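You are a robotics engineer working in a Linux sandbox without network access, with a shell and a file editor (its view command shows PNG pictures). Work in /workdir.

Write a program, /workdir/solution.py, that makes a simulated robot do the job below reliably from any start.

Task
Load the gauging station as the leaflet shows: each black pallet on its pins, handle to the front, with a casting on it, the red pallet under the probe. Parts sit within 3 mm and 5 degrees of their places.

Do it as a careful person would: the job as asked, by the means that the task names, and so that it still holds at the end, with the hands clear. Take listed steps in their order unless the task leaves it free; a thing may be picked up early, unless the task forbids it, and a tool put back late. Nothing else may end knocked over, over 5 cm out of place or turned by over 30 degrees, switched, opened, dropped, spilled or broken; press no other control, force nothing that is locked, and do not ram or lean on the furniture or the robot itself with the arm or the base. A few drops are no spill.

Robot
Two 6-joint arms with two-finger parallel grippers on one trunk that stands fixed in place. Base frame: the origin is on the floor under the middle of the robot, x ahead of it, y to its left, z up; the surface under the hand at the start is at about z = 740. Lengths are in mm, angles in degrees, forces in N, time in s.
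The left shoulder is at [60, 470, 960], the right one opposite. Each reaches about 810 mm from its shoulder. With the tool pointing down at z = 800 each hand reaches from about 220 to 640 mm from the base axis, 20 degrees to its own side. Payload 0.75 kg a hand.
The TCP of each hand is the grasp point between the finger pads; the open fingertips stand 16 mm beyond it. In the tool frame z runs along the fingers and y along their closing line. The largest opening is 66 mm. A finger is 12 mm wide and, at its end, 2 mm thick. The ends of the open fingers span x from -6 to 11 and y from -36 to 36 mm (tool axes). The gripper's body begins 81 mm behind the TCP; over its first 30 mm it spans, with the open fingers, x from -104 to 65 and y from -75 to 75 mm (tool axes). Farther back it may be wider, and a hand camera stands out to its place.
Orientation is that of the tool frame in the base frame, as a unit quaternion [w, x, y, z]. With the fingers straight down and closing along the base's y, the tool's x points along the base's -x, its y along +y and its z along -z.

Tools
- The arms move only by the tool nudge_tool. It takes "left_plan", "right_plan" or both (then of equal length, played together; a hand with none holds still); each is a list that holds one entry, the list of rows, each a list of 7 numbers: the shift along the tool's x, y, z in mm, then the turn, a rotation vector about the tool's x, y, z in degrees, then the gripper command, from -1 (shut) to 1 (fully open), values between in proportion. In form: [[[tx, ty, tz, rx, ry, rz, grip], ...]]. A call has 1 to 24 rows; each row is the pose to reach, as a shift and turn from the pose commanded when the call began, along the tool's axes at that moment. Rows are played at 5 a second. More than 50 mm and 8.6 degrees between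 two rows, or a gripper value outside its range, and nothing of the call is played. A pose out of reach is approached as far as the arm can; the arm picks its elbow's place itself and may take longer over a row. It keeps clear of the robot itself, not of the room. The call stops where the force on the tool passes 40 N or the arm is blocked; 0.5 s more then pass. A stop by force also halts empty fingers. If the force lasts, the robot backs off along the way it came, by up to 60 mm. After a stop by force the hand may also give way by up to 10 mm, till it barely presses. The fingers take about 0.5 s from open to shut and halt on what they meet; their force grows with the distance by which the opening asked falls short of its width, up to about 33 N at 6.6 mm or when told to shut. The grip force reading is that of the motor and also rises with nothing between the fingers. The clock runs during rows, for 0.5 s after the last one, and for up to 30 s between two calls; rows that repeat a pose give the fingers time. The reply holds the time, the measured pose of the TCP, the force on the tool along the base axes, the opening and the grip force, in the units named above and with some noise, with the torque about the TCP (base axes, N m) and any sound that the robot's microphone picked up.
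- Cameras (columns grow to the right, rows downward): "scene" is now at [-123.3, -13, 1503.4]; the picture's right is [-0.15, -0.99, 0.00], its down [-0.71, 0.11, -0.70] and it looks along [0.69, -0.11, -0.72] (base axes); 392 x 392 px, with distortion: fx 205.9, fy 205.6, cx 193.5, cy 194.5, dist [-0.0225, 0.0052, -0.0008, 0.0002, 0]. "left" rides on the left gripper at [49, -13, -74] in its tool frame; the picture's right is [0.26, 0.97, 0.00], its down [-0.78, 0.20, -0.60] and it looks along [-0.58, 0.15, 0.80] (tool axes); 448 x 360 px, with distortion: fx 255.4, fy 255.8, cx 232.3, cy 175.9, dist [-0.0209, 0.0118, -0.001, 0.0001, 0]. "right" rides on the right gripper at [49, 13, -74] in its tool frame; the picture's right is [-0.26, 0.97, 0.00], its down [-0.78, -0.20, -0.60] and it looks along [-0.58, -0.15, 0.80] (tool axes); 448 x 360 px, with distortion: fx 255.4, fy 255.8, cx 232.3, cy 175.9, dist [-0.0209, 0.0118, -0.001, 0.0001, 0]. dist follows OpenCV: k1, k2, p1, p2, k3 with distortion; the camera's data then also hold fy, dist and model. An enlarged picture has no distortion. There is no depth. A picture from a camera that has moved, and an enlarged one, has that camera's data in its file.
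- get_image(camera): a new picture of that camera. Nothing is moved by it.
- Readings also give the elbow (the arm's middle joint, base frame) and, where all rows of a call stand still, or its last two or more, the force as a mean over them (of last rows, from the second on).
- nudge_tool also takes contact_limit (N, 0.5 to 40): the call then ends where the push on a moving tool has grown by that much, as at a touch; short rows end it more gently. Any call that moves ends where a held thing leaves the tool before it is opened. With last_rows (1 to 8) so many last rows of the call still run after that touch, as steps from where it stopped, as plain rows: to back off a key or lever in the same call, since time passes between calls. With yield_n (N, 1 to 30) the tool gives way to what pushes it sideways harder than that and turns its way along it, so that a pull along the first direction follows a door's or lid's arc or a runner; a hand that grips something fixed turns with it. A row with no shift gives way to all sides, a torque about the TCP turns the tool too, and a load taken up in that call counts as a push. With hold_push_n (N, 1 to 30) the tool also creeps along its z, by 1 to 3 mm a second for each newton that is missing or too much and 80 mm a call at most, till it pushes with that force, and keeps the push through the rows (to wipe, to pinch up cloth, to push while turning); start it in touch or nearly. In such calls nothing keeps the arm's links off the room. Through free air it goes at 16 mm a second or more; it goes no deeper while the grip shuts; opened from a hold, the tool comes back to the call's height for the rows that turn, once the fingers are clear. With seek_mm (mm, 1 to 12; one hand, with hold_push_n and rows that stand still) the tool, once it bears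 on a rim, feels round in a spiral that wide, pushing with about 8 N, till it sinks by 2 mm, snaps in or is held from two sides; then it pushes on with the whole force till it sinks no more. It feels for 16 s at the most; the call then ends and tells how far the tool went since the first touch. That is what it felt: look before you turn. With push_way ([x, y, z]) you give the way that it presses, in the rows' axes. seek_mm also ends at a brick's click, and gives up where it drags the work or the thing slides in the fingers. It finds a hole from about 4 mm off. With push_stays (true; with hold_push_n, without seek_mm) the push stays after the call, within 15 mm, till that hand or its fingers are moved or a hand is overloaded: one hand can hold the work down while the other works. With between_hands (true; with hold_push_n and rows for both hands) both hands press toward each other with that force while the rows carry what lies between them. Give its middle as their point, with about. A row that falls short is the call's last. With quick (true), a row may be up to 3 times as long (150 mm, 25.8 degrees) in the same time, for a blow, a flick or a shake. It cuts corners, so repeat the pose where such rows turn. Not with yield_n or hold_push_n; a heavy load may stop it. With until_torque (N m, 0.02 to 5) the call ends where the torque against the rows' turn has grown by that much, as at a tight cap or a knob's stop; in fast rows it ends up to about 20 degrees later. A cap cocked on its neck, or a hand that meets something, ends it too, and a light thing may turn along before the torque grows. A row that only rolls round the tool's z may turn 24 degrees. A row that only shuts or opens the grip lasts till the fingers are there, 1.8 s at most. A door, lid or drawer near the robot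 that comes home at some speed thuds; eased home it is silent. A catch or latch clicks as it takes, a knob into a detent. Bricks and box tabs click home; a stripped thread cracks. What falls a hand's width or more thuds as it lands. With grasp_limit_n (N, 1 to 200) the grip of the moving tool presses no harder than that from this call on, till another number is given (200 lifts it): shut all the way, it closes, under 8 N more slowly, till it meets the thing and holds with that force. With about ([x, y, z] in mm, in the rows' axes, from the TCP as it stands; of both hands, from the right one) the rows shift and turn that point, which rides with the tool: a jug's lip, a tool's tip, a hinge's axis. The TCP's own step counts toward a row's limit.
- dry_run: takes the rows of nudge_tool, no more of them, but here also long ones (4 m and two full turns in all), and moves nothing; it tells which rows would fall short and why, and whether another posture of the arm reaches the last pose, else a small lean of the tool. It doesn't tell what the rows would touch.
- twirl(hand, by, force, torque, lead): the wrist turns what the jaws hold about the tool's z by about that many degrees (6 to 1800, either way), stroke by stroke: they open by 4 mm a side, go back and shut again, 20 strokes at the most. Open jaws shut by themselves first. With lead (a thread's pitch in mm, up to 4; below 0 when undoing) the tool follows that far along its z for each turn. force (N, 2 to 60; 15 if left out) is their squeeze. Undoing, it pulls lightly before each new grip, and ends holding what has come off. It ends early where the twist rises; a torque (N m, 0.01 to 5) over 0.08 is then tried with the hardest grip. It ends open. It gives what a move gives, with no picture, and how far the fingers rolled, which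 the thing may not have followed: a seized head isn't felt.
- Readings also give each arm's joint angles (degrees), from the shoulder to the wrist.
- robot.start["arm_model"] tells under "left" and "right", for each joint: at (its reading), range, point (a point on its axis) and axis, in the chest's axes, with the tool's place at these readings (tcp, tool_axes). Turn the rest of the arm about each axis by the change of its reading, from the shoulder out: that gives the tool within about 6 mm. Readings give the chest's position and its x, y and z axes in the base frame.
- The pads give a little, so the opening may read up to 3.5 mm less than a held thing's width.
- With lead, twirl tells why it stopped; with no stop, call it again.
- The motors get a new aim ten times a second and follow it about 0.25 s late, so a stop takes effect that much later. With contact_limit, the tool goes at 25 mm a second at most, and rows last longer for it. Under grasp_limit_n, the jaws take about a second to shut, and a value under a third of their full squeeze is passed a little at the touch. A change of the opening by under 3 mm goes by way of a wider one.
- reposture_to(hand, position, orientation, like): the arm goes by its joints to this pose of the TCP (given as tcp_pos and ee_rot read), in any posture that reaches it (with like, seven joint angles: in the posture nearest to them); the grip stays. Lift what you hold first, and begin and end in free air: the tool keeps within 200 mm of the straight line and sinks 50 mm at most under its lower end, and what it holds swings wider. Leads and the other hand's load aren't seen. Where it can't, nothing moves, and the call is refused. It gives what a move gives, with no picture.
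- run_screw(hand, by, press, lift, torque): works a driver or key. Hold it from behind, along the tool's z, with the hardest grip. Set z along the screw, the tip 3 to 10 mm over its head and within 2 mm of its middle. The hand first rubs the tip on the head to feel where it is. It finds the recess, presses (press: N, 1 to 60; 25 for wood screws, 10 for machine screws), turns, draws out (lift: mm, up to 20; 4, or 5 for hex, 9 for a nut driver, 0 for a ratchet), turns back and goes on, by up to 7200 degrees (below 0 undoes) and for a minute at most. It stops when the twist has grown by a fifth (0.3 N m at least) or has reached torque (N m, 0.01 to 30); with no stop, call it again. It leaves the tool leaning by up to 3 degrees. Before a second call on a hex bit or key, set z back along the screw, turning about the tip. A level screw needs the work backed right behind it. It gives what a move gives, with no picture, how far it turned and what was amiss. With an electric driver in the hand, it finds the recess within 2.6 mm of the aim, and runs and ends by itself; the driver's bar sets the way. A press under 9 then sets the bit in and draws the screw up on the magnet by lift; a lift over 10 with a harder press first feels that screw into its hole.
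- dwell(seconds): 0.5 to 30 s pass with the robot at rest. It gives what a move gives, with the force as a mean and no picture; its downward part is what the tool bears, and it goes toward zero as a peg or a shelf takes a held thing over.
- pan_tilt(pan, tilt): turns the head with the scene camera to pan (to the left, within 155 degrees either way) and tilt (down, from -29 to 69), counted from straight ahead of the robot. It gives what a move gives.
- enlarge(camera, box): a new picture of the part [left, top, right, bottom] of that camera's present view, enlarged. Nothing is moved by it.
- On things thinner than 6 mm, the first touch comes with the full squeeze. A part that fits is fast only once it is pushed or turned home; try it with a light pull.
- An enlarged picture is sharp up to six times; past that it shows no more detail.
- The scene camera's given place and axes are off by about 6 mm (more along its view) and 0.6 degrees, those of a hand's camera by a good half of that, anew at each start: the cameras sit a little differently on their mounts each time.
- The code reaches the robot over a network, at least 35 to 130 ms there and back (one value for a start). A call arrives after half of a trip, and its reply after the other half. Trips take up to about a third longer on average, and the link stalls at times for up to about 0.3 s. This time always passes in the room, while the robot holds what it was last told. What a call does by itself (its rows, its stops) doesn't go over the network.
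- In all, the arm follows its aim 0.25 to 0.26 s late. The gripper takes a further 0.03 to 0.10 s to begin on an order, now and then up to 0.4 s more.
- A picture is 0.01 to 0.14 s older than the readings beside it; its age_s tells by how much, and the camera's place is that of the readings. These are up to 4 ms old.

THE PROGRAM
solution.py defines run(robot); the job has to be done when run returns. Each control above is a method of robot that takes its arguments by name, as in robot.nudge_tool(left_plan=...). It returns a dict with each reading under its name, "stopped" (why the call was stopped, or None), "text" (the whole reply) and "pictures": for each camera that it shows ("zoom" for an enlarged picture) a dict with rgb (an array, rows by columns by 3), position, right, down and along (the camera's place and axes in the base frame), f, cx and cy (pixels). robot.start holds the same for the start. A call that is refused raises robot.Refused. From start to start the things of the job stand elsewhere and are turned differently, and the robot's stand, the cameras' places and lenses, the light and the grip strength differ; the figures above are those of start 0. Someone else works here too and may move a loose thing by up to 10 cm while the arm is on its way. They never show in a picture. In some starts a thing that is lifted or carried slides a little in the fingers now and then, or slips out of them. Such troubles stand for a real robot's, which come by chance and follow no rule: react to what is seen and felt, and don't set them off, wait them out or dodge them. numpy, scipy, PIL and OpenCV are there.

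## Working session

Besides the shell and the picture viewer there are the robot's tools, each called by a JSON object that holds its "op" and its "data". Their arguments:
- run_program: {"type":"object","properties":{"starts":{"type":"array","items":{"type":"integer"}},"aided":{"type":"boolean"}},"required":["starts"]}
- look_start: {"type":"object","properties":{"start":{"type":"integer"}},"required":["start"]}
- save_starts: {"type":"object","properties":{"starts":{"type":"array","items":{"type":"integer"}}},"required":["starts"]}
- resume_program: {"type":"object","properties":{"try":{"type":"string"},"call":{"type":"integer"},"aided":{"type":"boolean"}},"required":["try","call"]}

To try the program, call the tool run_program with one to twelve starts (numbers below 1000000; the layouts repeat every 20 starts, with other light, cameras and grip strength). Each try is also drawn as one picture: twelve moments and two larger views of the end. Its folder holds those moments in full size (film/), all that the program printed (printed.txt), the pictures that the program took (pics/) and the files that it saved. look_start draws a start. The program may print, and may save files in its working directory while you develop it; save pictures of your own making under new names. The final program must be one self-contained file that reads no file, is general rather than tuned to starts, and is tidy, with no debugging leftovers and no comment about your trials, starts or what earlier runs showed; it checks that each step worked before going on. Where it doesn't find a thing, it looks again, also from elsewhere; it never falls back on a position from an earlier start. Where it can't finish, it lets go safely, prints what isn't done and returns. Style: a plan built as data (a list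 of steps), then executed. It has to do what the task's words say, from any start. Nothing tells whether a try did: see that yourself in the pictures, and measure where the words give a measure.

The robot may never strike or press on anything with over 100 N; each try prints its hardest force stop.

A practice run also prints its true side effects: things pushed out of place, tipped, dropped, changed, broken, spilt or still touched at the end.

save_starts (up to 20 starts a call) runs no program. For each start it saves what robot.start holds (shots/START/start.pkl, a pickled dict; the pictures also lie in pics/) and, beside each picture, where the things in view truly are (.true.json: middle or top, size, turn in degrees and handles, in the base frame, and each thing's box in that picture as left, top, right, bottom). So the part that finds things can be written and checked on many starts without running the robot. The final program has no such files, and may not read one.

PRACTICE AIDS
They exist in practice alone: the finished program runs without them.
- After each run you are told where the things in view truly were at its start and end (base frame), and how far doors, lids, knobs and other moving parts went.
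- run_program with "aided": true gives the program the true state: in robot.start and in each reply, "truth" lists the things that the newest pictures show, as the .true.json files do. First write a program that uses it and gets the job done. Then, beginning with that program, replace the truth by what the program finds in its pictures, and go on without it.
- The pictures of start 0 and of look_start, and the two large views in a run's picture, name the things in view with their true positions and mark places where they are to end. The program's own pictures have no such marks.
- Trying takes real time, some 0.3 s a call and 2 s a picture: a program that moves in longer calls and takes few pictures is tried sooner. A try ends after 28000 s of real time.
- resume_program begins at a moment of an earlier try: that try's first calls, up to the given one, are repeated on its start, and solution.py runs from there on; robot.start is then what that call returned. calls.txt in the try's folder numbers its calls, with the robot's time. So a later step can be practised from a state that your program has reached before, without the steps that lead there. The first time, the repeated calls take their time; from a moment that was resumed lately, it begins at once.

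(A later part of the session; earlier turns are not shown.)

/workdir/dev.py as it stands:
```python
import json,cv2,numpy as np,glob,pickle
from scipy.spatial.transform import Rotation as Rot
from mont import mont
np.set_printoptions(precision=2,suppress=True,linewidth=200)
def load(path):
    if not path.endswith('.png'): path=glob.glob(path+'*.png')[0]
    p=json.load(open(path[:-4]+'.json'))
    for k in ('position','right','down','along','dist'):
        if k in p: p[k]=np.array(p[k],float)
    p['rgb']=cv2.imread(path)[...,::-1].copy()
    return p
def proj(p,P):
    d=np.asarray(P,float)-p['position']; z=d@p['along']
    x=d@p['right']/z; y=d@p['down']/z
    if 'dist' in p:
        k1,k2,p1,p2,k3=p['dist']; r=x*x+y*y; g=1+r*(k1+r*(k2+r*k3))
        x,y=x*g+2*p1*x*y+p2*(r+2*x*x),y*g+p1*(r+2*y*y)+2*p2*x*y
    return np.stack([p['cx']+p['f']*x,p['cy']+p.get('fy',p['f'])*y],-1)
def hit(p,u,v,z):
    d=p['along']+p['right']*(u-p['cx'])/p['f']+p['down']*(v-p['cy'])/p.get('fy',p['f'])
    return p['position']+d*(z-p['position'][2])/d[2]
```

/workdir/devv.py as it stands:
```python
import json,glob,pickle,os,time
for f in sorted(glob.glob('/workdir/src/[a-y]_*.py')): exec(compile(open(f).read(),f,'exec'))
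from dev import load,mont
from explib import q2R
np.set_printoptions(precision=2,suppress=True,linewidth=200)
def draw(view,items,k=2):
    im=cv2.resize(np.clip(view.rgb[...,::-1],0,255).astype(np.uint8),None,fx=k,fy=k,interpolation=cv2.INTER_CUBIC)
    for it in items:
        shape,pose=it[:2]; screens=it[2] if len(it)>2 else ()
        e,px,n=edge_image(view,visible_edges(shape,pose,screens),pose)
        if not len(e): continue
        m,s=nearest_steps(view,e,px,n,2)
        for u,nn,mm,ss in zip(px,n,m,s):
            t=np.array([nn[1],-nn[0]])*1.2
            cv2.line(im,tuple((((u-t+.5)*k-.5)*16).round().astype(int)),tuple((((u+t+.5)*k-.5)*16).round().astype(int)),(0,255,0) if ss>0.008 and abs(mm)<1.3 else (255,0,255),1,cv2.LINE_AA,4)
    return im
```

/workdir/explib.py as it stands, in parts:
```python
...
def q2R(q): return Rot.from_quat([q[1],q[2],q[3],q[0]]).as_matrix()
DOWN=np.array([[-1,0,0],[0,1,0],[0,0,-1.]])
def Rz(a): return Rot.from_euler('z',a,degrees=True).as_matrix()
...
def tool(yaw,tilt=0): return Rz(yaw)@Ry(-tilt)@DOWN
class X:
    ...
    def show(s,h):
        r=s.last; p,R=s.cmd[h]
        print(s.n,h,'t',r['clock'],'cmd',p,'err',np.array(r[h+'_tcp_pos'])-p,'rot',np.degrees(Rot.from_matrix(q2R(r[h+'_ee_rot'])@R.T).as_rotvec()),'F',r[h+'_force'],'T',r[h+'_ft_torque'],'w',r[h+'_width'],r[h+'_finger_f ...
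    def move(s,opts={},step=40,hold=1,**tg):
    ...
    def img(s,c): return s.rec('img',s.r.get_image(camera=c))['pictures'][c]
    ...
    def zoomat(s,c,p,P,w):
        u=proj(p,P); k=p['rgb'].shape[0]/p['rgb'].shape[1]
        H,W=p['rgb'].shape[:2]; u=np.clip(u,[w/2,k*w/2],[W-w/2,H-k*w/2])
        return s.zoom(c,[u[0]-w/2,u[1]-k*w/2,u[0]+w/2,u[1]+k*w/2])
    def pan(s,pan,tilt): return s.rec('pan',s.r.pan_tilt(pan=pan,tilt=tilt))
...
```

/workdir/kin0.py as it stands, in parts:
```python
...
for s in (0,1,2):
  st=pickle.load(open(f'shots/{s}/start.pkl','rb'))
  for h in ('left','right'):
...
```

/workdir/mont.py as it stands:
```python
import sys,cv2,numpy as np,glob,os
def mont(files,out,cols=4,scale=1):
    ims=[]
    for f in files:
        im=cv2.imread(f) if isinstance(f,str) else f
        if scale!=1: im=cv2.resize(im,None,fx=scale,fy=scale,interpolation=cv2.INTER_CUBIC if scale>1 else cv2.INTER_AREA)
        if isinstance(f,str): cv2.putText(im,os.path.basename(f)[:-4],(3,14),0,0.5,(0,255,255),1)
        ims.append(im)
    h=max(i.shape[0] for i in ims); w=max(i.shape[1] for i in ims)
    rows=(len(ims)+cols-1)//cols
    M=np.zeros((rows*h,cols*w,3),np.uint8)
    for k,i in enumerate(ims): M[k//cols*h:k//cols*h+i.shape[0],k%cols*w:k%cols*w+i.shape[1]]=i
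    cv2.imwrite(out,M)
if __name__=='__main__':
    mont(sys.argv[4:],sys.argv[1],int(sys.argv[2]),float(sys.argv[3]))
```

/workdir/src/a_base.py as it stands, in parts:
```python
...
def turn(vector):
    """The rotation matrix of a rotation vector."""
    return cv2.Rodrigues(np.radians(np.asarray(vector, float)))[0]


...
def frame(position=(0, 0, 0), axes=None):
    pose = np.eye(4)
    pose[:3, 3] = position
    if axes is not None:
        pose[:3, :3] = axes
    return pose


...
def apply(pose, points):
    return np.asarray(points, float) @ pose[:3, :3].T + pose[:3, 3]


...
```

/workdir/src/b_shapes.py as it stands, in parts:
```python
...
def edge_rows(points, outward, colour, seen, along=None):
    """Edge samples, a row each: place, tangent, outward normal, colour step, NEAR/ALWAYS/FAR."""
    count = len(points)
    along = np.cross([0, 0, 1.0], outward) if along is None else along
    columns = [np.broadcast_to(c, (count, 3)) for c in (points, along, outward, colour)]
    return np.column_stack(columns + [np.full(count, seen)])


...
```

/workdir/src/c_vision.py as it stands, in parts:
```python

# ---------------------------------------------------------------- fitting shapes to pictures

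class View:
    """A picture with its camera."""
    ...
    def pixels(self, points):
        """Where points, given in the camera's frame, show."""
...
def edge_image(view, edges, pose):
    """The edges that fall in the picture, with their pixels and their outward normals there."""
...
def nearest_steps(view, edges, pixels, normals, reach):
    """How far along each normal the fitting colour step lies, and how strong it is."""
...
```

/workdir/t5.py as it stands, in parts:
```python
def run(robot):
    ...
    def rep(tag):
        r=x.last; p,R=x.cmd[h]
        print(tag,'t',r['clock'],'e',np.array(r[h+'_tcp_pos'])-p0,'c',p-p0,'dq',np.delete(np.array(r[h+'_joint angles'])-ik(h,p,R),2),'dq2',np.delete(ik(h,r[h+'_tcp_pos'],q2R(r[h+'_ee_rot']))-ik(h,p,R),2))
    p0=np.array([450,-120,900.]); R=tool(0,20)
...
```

View /workdir/view/m.png

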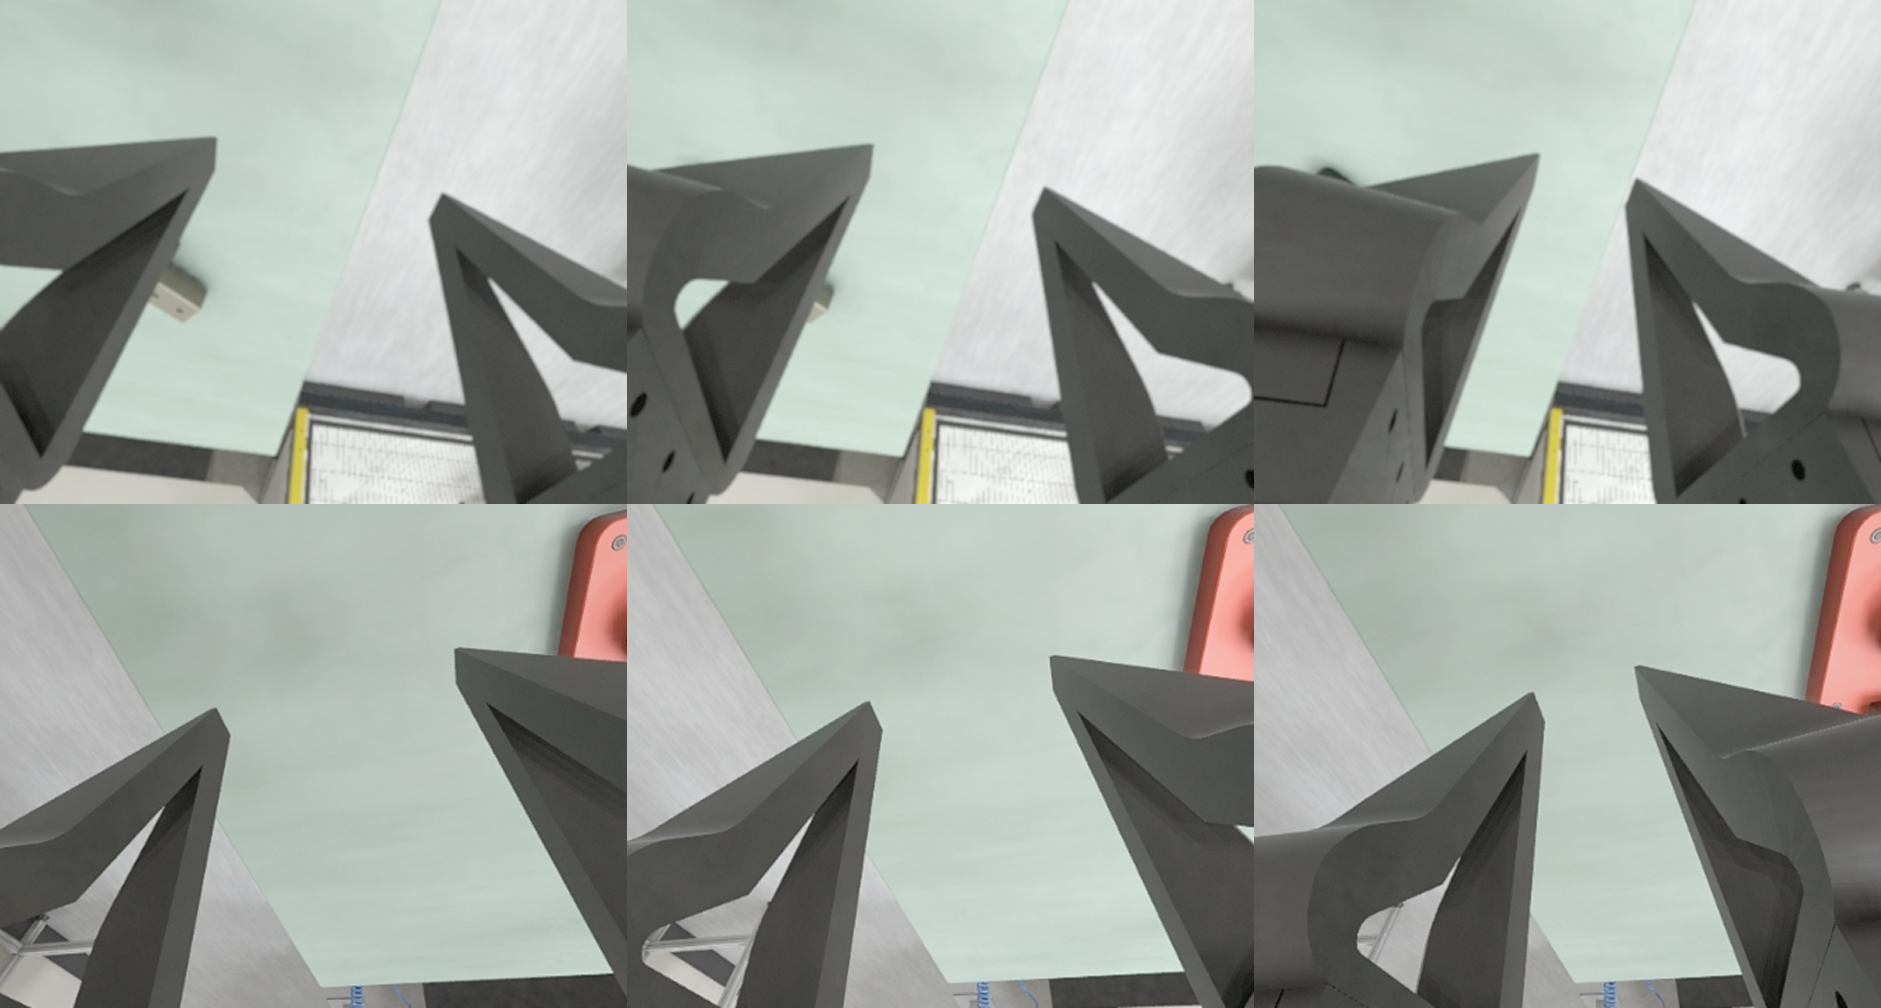

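```bash
cd /workdir && cat > g2.py <<'E'
from devv import *
from scipy.optimize import least_squares
import re
items=[]
for s in range(20):
    st=pickle.load(open(f'shots/{s}/start.pkl','rb'))
    for h in('left','right'):
        v=View(st['pictures'][h]); T=frame(st[h+'_tcp_pos'],q2R(st[h+'_ee_rot']))
        items.append([(s,h),v,inv(T)@v.pose,st[h+'_width']])
for h in ('left','right'):
    Ms=np.array([i[2] for i in items if i[0][1]==h]); print(h,Ms.mean(0).round(4),Ms.std(0).max(),sep='\n')
Mn={h:np.mean([i[2] for i in items if i[0][1]==h],0) for h in('left','right')}
for h in Mn: Mn[h]=frame(Mn[h][:3,3],Rotation.from_matrix(Mn[h][:3,:3]).as_matrix())
log=pickle.load(open(glob.glob('runs/010_start0/**/log.pkl',recursive=True)[0],'rb'))
W={}
w=None
for n,name,r,c in log:
    if 'left_width' in r: w=r
    W[n]=w
for n,h in ((7,'left'),(9,'left'),(17,'right'),(19,'right')):
    items.append([(0,h),View(load(f'runs/010_start0/pics/{n:03d}_{h}')),Mn[h],W[n][h+'_width']]); print(n,W[n][h+'_width'])
keys=sorted(set(i[0] for i in items))
def lines(p):
    ax,az,bx,cx,dx,dy,t,cy=p
    return [((ax,0,az),(cx,cy,-20),(-1,0,0)),((ax,0,az),(bx,0,az),(0,0,1)),((bx,t,az),(dx,dy,-15),(1,.5,0))]
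p=np.array([-2,17,8,-9.5,17,12,2,0.])
off=np.zeros((len(keys),6))
def geom(p,o,it,side,L):
    M=frame(o[:3])@Mn[it[0][1]]@frame(axes=turn(o[3:]))
    a,b,out=L; f=np.linspace(.15,.85,8)[:,None]
    P=(np.array(a)*(1-f)+np.array(b)*f+[0,it[3]/2,0])*[1,side,1]
    return M,P,np.subtract(b,a)*[1,side,1],np.array(out)*[1,side,1]
for reach in (16,12,8,4,3,2):
    obs=[]
    for it in items:
        o=off[keys.index(it[0])]
        for side in(-1,1):
            for li,L in enumerate(lines(p)):
                if li==1 and reach>8: continue
                M,P,d,out=geom(p,o,it,side,L)
                e=edge_rows(P,out,DARK,ALWAYS,d/norm(d))
                e2,px,nn=edge_image(it[1],e,inv(M))
                if len(e2)<8: continue
                m,s=nearest_steps(it[1],e2,px,nn,reach)
                obs.append((it,side,li,px+m[:,None]*nn,nn,np.clip((s-0.02)/0.1,0,1)))
    def res(x):
        pp=x[:8]; oo=x[8:].reshape(-1,6); r=[]; LL=lines(pp)
        for it,side,li,q,nn,w in obs:
            M,P,_,_=geom(pp,oo[keys.index(it[0])],it,side,LL[li])
            r.append(w*((it[1].pixels(apply(inv(M),P))-q)*nn).sum(1))
        return np.concatenate(r+[(oo/[2.5,2.5,2.5,.25,.25,.25]).ravel()*.5,[(pp[6]-2)*3,pp[7]*3]])
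    from scipy.sparse import lil_matrix
    x=np.concatenate([p,off.ravel()]); S=lil_matrix((len(res(x)),len(x)),dtype=int); S[:,:8]=1
    for k,ob in enumerate(obs): j=8+6*keys.index(ob[0][0]); S[8*k:8*k+8,j:j+6]=1
    for j in range(off.size): S[8*len(obs)+j,8+j]=1
    r=least_squares(res,x,jac_sparsity=S,loss='soft_l1',f_scale=max(.5,reach/6),max_nfev=15,diff_step=None)
    p=r.x[:8]; off=r.x[8:].reshape(-1,6); print(reach,p,np.median(np.abs(r.fun)),off.mean(0),off.std(0))
print(off[:8])
E
python3 g2.py
```

```text
left
[[  0.26  -0.78  -0.58  48.48]
 [  0.97   0.21   0.15 -12.97]
 [ -0.    -0.6    0.8  -73.58]
 [  0.     0.     0.     1.  ]]
0.698520283020732
right
[[ -0.26  -0.78  -0.58  48.54]
 [  0.97  -0.21  -0.15  12.85]
 [  0.    -0.6    0.8  -74.43]
 [  0.     0.     0.     1.  ]]
0.21624749416575165
7 28.1
9 0.0
17 28.0
19 0.0
16 [  1.21  34.12   1.2  -16.6    6.49  46.57   2.63   4.08] 0.2600658666833569 [ 0.01  0.26 -0.92 -0.08 -0.17  0.16] [2.49 2.39 5.98 0.43 0.59 0.9 ]
12 [ 11.4   80.32 -13.59 -19.72  10.53  26.05   1.9    5.51] 0.3639339347407171 [-0.04  0.21 -1.18  0.03 -0.13  0.11] [3.02 2.53 5.02 0.3  0.55 0.43]
8 [ 11.72  78.97 -13.51 -22.92   8.7   32.97   1.8    6.83] 0.0917577401251849 [-0.05 -0.45 -0.61 -0.04  0.21  0.1 ] [3.02 2.72 5.99 0.34 0.65 0.79]
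4 [  9.78  80.5  -13.58 -27.03   7.48  37.04   0.48   9.21] 0.036837310403758816 [-0.08 -0.38 -0.88 -0.01  0.15  0.09] [3.03 3.07 6.39 0.2  0.71 0.82]
3 [  8.74  81.79 -13.28 -28.47   7.02  38.    -2.03  10.2 ] 0.018713124152218333 [-0.12 -0.35 -1.19 -0.02  0.14  0.11] [3.1  3.03 6.85 0.18 0.67 0.76]
2 [  8.71  83.   -13.91 -28.91   7.45  36.43  -1.27  10.46] 0.0 [-0.15 -0.31 -1.32 -0.    0.13  0.13] [3.07 3.02 6.93 0.24 0.65 0.71]
[[ -1.76  -2.43 -11.15  -0.08  -0.28   0.28]
 [ -1.32  -1.14  -4.01   0.2   -0.01  -0.11]
 [ -8.83  -1.02   2.31  -0.45  -0.09   0.23]
 [  0.43  -3.75   0.73  -0.03  -0.02   0.08]
 [  1.98   2.32  -3.01  -0.01   0.02   0.58]
 [ -3.39  -0.16   2.98   0.1    0.4   -0.5 ]
 [  1.18  -9.93  -8.35   0.25   2.3    1.66]
 [ -2.97   1.25   4.41  -0.06   0.4   -0.39]]
```

```bash
cd /workdir && sed -i "s/W\[n\]\[h+'_width'\]/W[n-1][h+'_width']/g" g2.py && python3 g2.py | tail -19
```

```text
0.21624749416575165
7 49.9
9 28.1
17 28.0
19 0.0
16 [ -2.36  16.27   8.17 -14.34  12.79  23.61   2.35   3.02] 0.2181337229996595 [ 0.05  0.26  0.01 -0.01 -0.14  0.2 ] [2.46 2.29 5.44 0.39 0.49 0.76]
12 [ -0.08  29.21   3.6  -16.75  10.    29.99   2.16   4.32] 0.1869040057745925 [-0.02  0.12 -0.18  0.01 -0.08  0.15] [2.74 2.94 6.34 0.37 0.68 0.76]
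8 [ -0.95  19.4    6.49 -12.31  12.27  21.2    2.58   2.06] 0.23529264193375352 [-0.06  0.31 -1.47 -0.03 -0.18  0.19] [2.54 3.   7.27 0.2  0.99 1.  ]
4 [ -1.99  17.42   7.49 -13.64  13.84  16.76   2.17   2.85] 0.1489450777766086 [-0.14  0.45 -1.22  0.01 -0.25  0.18] [2.44 3.67 6.68 0.17 1.38 0.8 ]
3 [ -2.05  16.86   7.7  -14.6   14.07  15.98   2.09   3.33] 0.09843980208729808 [-0.15  0.44 -1.25 -0.   -0.24  0.17] [2.42 3.6  6.83 0.14 1.31 0.79]
2 [ -2.14  16.68   7.65 -14.8   14.05  15.67   2.06   3.39] 0.0822952609033516 [-0.17  0.39 -1.4  -0.   -0.2   0.16] [2.4  3.19 7.1  0.11 1.05 0.78]
[[-0.63 -0.21 -4.43  0.04 -0.17  0.3 ]
 [-1.3  -3.26 -6.86 -0.02  0.18 -1.17]
 [-7.5   0.58  3.77 -0.32  0.17 -0.13]
 [-1.47  0.19 -1.11  0.11 -2.64  2.3 ]
 [ 1.85  3.77 -2.44 -0.01 -0.05  0.07]
 [-2.98 -1.26  3.81  0.1   0.03 -0.06]
 [ 2.16 -3.31 -5.74 -0.02  0.06 -0.16]
 [-2.65 -0.04  4.76 -0.05  0.06  0.15]]
```

```bash
cd /workdir && cat >> g2.py <<'E'
ims=[]
for it in items[:24]:
    o=off[keys.index(it[0])]; im=np.clip(it[1].rgb[...,::-1],0,255).astype(np.uint8).copy()
    for side in(-1,1):
        for L in lines(p):
            M,P,_,_=geom(p,o,it,side,L)
            for u in it[1].pixels(apply(inv(M),P)): cv2.circle(im,tuple(u.round().astype(int)),1,(0,0,255),-1)
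    cv2.putText(im,str(it[0])+str(o.round(1)),(3,60),0,.45,(0,255,255),1)
    ims.append(im[40:260])
mont(ims,'view/m.png',4)
E
python3 g2.py | tail -1
```

```text
 [-2.65 -0.04  4.76 -0.05  0.06  0.15]]
```

View /workdir/view/m.png

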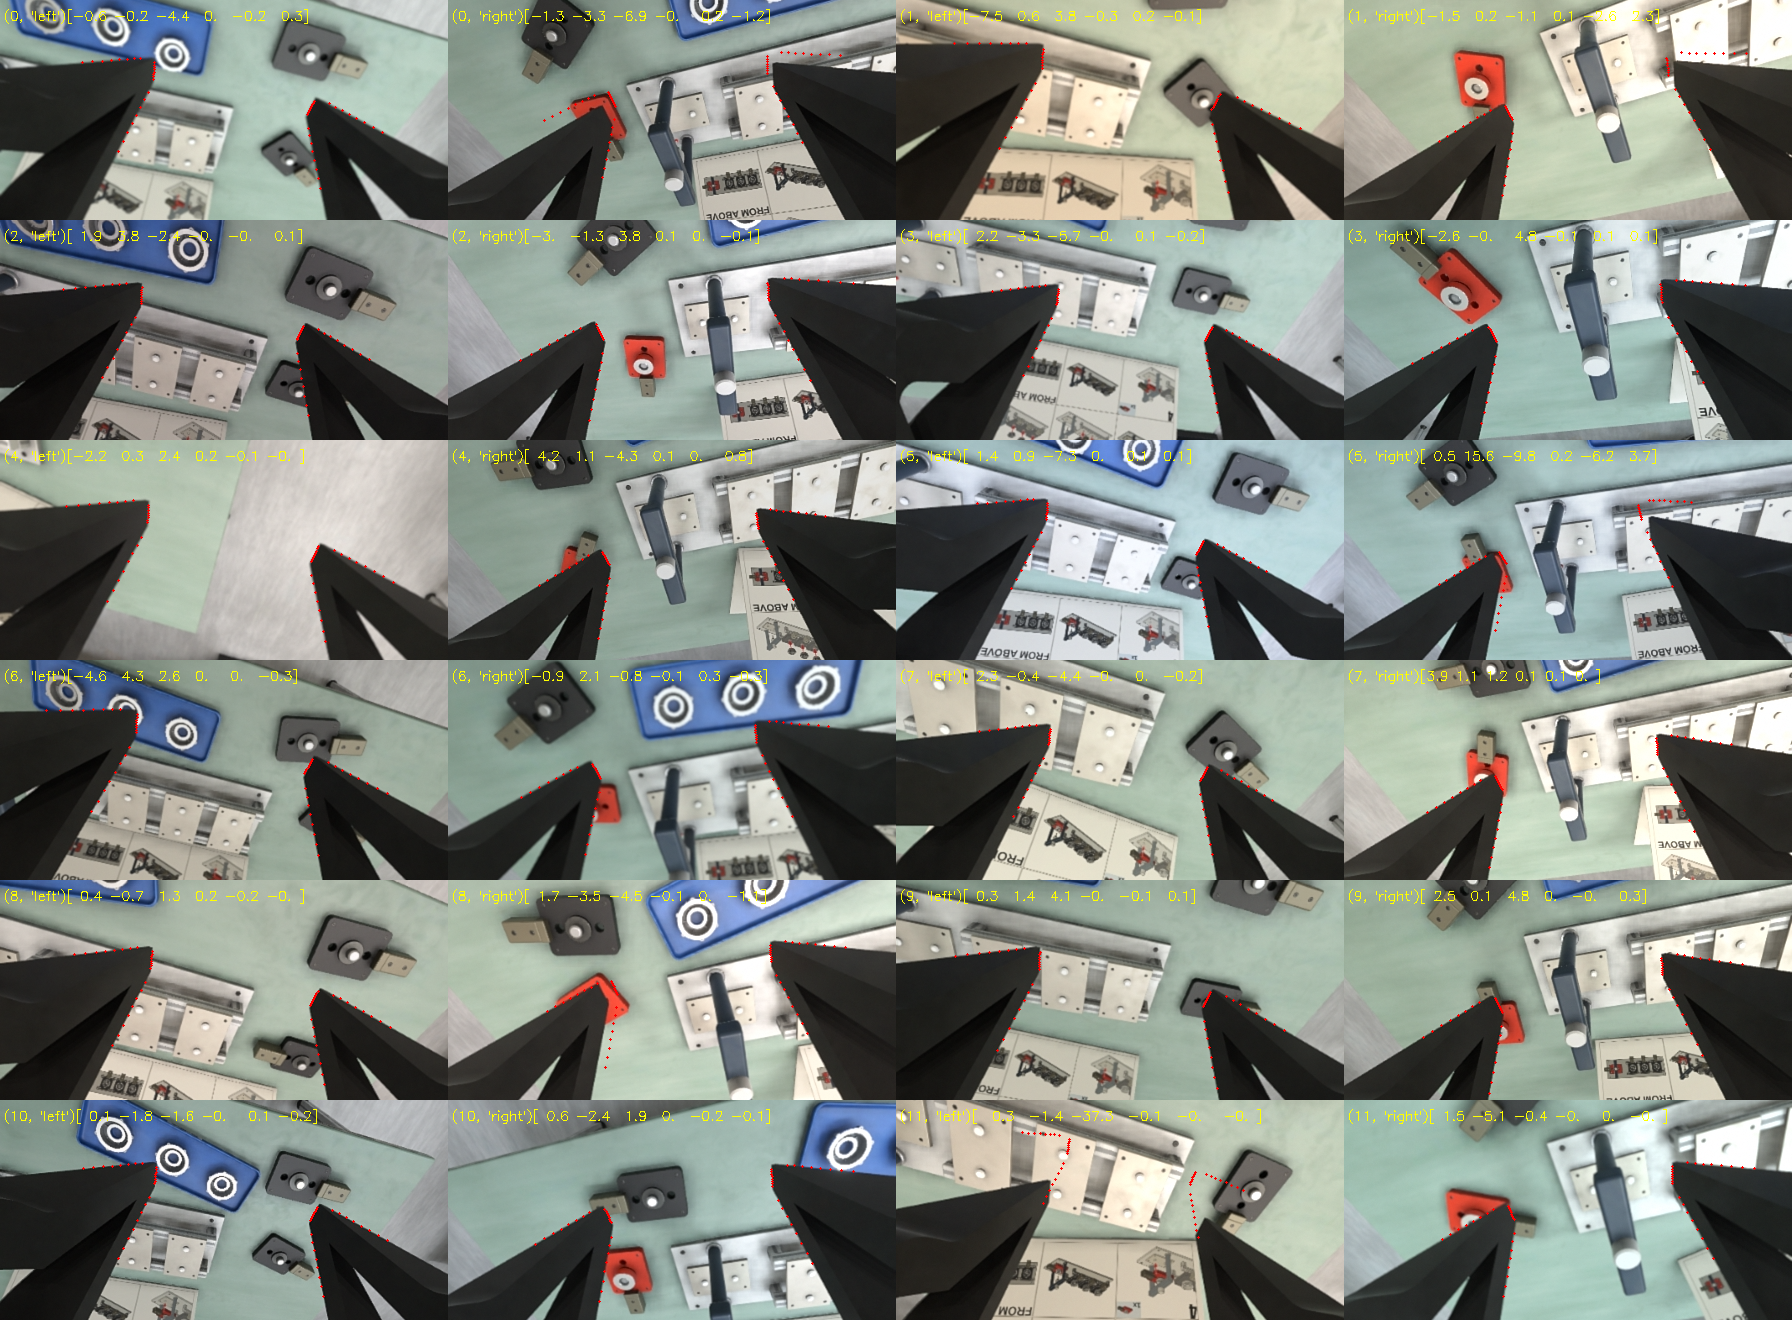

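```bash
cd /workdir && python3 - <<'E'
s=open('g2.py').read()
s=s.replace("keys=sorted(","for it in items: it[1].rgb=np.repeat(np.clip(it[1].rgb.max(2,keepdims=True),40,95),3,2)\nkeys=sorted(")
s=s.replace("for reach in (16,12,8,4,3,2)","for reach in (20,14,10,8,4,3,2)").replace("(pp[6]-2)*3,pp[7]*3","(pp[6]-2)*3,pp[7]*10,(pp[1]-16.5)*3").replace("p=np.array([-2,17,8,-9.5,17,12,2,0.])","p=np.array([-2,16.5,8,-11,15,14,2,0.])").replace("*.5,[","*2,[")
s=s.replace("(s-0.02)/0.1","(s-0.02)/0.05").replace("print(off[:8])","print(np.abs(off).max(0))")
open('g2.py','w').write(s)
E
python3 g2.py | tail -8
```

```text
20 [ -1.63  16.36   7.27 -14.2   13.14  17.62   2.13   3.09] 0.2284889822633155 [ 0.01  0.06  0.07 -0.   -0.    0.01] [2.87 2.06 2.62 0.03 0.04 0.1 ]
14 [ -1.57  16.63   7.05 -14.01  13.26  16.71   2.14   3.21] 0.20284893992028394 [-0.    0.01 -0.35 -0.    0.    0.  ] [2.88 2.14 2.88 0.03 0.04 0.1 ]
10 [ -1.58  16.6    7.02 -14.08  13.35  16.28   2.12   3.25] 0.18881449211647816 [-0.03  0.   -0.42 -0.    0.    0.  ] [2.9  2.15 2.92 0.03 0.03 0.1 ]
8 [ -1.85  15.51   7.47 -13.86  13.8   15.03   2.11   3.09] 0.17368067591660385 [-0.07  0.01 -0.07  0.    0.    0.02] [2.91 2.17 3.04 0.03 0.03 0.15]
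4 [ -1.93  15.44   7.42 -14.05  13.67  15.08   2.08   3.15] 0.16715223499314535 [-0.15  0.01 -0.13  0.    0.    0.02] [2.92 2.18 3.07 0.02 0.02 0.17]
3 [ -1.97  15.39   7.39 -14.08  13.64  15.01   2.08   3.15] 0.15890904482151227 [-0.18  0.01 -0.16  0.    0.    0.02] [2.92 2.19 3.08 0.01 0.02 0.18]
2 [ -1.97  15.38   7.39 -14.05  13.66  14.93   2.07   3.13] 0.15642219783884664 [-0.19  0.01 -0.17  0.    0.    0.02] [2.92 2.19 3.09 0.01 0.02 0.18]
[8.08 5.07 7.73 0.03 0.05 0.75]
```

```bash
cd /workdir
cat > t6.py <<'E'
def run(robot):
    x=X(robot)
    x.move(left=([300,480,1100],DOWN),right=([300,-480,1100],DOWN))
    x.img('left'); x.img('right')
    x.pan(-30,45)
    P=np.array([350,-300,1000.]); s=P-[-123,-13,1503]; s/=np.linalg.norm(s)
    z=np.array([0,0,-1.]); z-=s*(s@z); z/=np.linalg.norm(z)
    R0=np.column_stack([-s,np.cross(z,-s),z])
    for a in (0,90,-90):
        R=R0@Rz(a)
        x.move(right=(P,R)); x.show('right')
        p=x.img('scene'); x.zoomat('scene',p,P-110*z,130)
    x.move(right=(P,R0))
    x.move(right=([300,-480,1100],DOWN))
    x.move(left=([300,300,950],tool(0,0)))
    x.img('left')
    x.move(left=([400,200,900],tool(180-40,20)))
    x.img('left')
    x.move(left=([400,200,900],tool(70,0)))
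    x.move(left=([400,200,900],tool(0,0)))
    for y in (200,):
      for X0 in (280,260,240,220,200,180):
        p,R=x.cmd['left']; rows=[[*map(float,R.T@(np.array([X0,y,zz])-p)),0,0,0,1] for zz in (950,900,870,850,830,810,790,770)]
        print(X0,robot.dry_run(left_plan=[rows])['text'][:600])
E
cat explib.py t6.py > solution.py
```

```text
(no output)
```

{"op": "run_program", "data": {"starts": [0]}}

```text
start 0: the program ran to its end; ended at 33 s after 27 calls; force stops 0; side effects: none; picture: runs/012_start0/film.png
truly, at the start (base frame, mm): small pallet middle [343.0, 215.0, 757.0], turned 179.0 degrees; small casting middle [399.0, -23.0, 754.0], turned -115.0 degrees; small pallet middle [577.0, 264.0, 757.0], turned 145.0 degrees; small casting middle [380.0, -119.0, 754.0], turned -56.0 degrees; small pallet middle [376.0, -473.0, 757.0], turned 34.0 degrees; small casting middle [383.0, -214.0, 754.0], turned -39.0 degrees; small master pallet middle [560.0, -468.0, 759.0], turned 88.0 degrees; casting tray middle [380.0, -119.0, 747.0], turned -90.0 degrees
truly, at the end (base frame, mm): small pallet middle [343.0, 215.0, 757.0], turned 179.0 degrees; small casting middle [399.0, -23.0, 754.0], turned -115.0 degrees; small pallet middle [577.0, 264.0, 757.0], turned 145.0 degrees; small casting middle [380.0, -119.0, 754.0], turned -56.0 degrees; small pallet middle [376.0, -473.0, 757.0], turned 34.0 degrees; small casting middle [383.0, -214.0, 754.0], turned -39.0 degrees; small master pallet middle [560.0, -468.0, 759.0], turned 88.0 degrees; casting tray middle [380.0, -119.0, 747.0], turned -90.0 degrees
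5 right t 6.6 cmd [ 350. -300. 1000.] err [-0.2 -1.8  2.8] rot [ 0.37 -0.39 -0.03] F [-4.4, -0.9, -1.2] T [-0.05, -0.06, -0.02] w 66.0 0.1 None
8 right t 9.9 cmd [ 350. -300. 1000.] err [-0.2 -0.7  2.7] rot [ 0.52 -0.4   0.33] F [-1.1, -0.5, 1.3] T [-0.02, 0.08, 0.04] w 66.0 0.0 None
11 right t 15.4 cmd [ 350. -300. 1000.] err [ 0.3 -0.3  2.3] rot [ 0.05 -0.25 -0.31] F [-2.3, -0.3, -1.2] T [0.01, -0.07, -0.02] w 66.0 0.1 None
18 left t 27.1 cmd [400. 200. 900.] err [-0.6  2.9  4.3] rot [-1.37  0.32 -3.23] F [-4.6, 4.6, -0.6] T [-0.07, -0.09, -0.04] w 65.9 0.1 None
['left hand out of reach, approached as far as the arm can: row 18 (row 18: joint 6 at its end (1 is at the shoulder); short by 3.0 mm and 3.0 degrees)']
280 every row is in reach
260 every row is in reach
240 every row is in reach
220 every row is in reach
200 left hand would fall short: row 8 (row 8: the arm would meet the robot's body; short by 17.0 mm and 0.0 degrees; no clear posture reaches the last pose from here; it does with the tool turned by [-10.0, 11.0, 0.0] degrees about the base axes)
180 left hand would fall short: row 5, 6, 7, 8 (row 5: the arm would meet the robot's body; short by 18.0 mm and 0.0 degrees; no clear posture reaches the last pose from here)
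```

```bash
cd /workdir && ls runs/012_start0/pics/*.png | tr '\n' ' ' && python3 mont.py view/m.png 3 1.5 runs/012_start0/pics/*zoom.png runs/012_start0/pics/0{02,03,18}*.png
```

```text
runs/012_start0/pics/000_left.png runs/012_start0/pics/000_right.png runs/012_start0/pics/000_scene.png runs/012_start0/pics/002_left.png runs/012_start0/pics/003_right.png runs/012_start0/pics/007_scene.png runs/012_start0/pics/008_zoom.png runs/012_start0/pics/010_scene.png runs/012_start0/pics/011_zoom.png runs/012_start0/pics/014_scene.png runs/012_start0/pics/015_zoom.png runs/012_start0/pics/020_left.png runs/012_start0/pics/023_left.png [ WARN:0@0.096] global loadsave.cpp:275 findDecoder imread_('runs/012_start0/pics/018*.png'): can't open/read file: check file path/integrity
Traceback (most recent call last):
  File "/workdir/mont.py", line 15, in <module>
    mont(sys.argv[4:],sys.argv[1],int(sys.argv[2]),float(sys.argv[3]))
    ~~~~^^^^^^^^^^^^^^^^^^^^^^^^^^^^^^^^^^^^^^^^^^^^^^^^^^^^^^^^^^^^^^
  File "/workdir/mont.py", line 6, in mont
    if scale!=1: im=cv2.resize(im,None,fx=scale,fy=scale,interpolation=cv2.INTER_CUBIC if scale>1 else cv2.INTER_AREA)
                    ~~~~~~~~~~^^^^^^^^^^^^^^^^^^^^^^^^^^^^^^^^^^^^^^^^^^^^^^^^^^^^^^^^^^^^^^^^^^^^^^^^^^^^^^^^^^^^^^^^
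cv2.error: OpenCV(4.12.0) /io/opencv/modules/imgproc/src/resize.cpp:4208: error: (-215:Assertion failed) !ssize.empty() in function 'resize'
```

View /workdir/view/m.png

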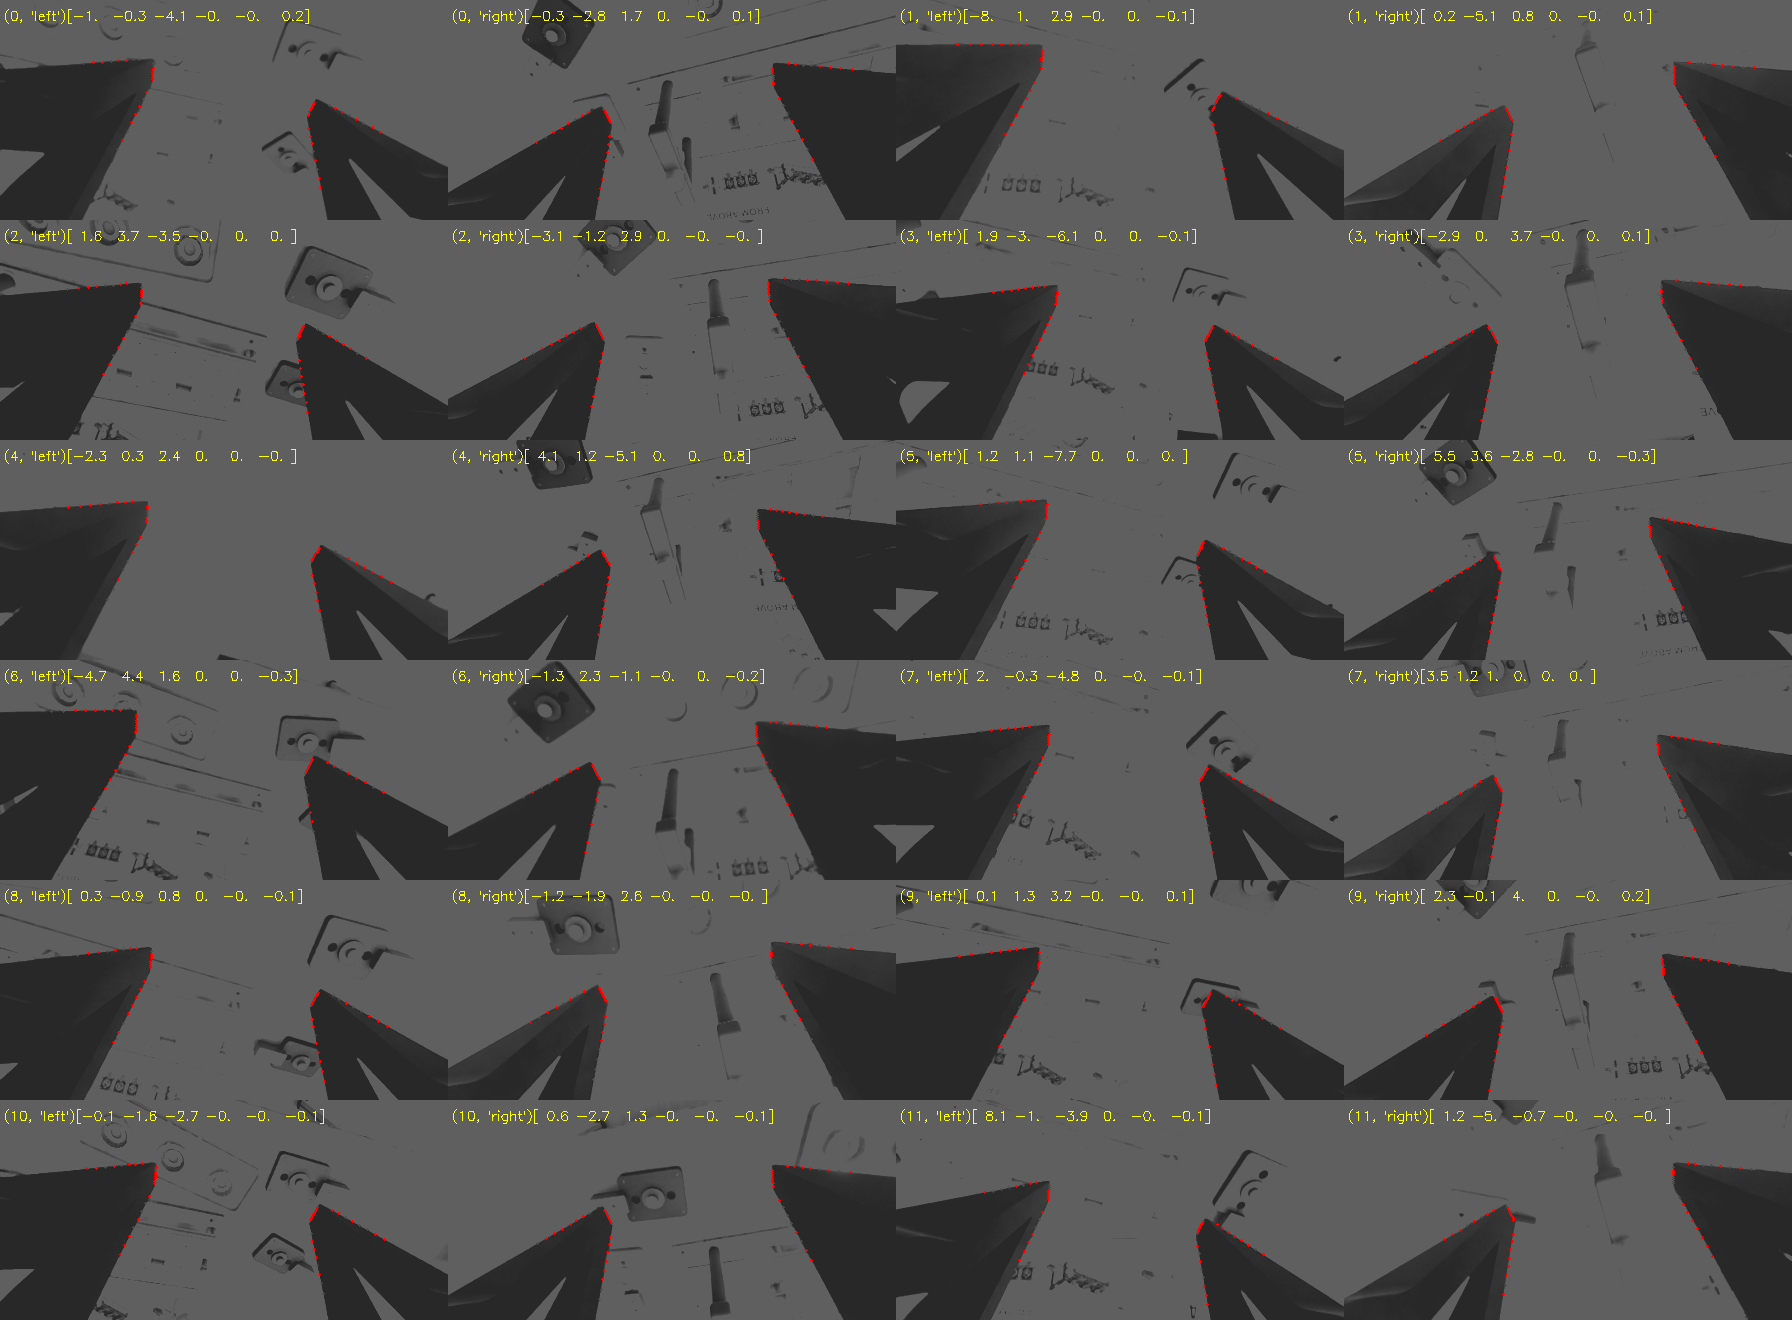

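```bash
cd /workdir && cat > g3.py <<'E'
from devv import *
log=pickle.load(open(glob.glob('runs/012_start0/**/log.pkl',recursive=True)[0],'rb'))
ims=[]
for n,k,ax in((8,5,0),(11,8,1),(15,11,1)):
    r=[l[2] for l in log if l[0]==k][0]; T=frame(r['right_tcp_pos'],q2R(r['right_ee_rot']))
    v=View(load(f'runs/012_start0/pics/{n:03d}')); C=inv(v.pose)@T
    im=cv2.resize((255*(v.rgb[...,::-1]/255)**.6).astype(np.uint8),None,fx=2,fy=2,interpolation=cv2.INTER_CUBIC)
    for a in range(-120,121,20):
        for z in range(-260,21,20):
            P=[0,a,z] if ax==0 else [a,0,z]
            u=(v.pixels(apply(C,P))*2+.5).round().astype(int)
            cv2.circle(im,tuple(u),2,(0,0,255) if a%100==0 or z%100==0 else (0,255,255),-1)
            if z==20 and a%40==0: cv2.putText(im,str(a),tuple(u+[-8,16]),0,.4,(255,0,0),1)
    ims.append(im[40:750,100:700])
mont(ims,'view/m.png',3)
E
python3 g3.py
```

```text
(no output)
```

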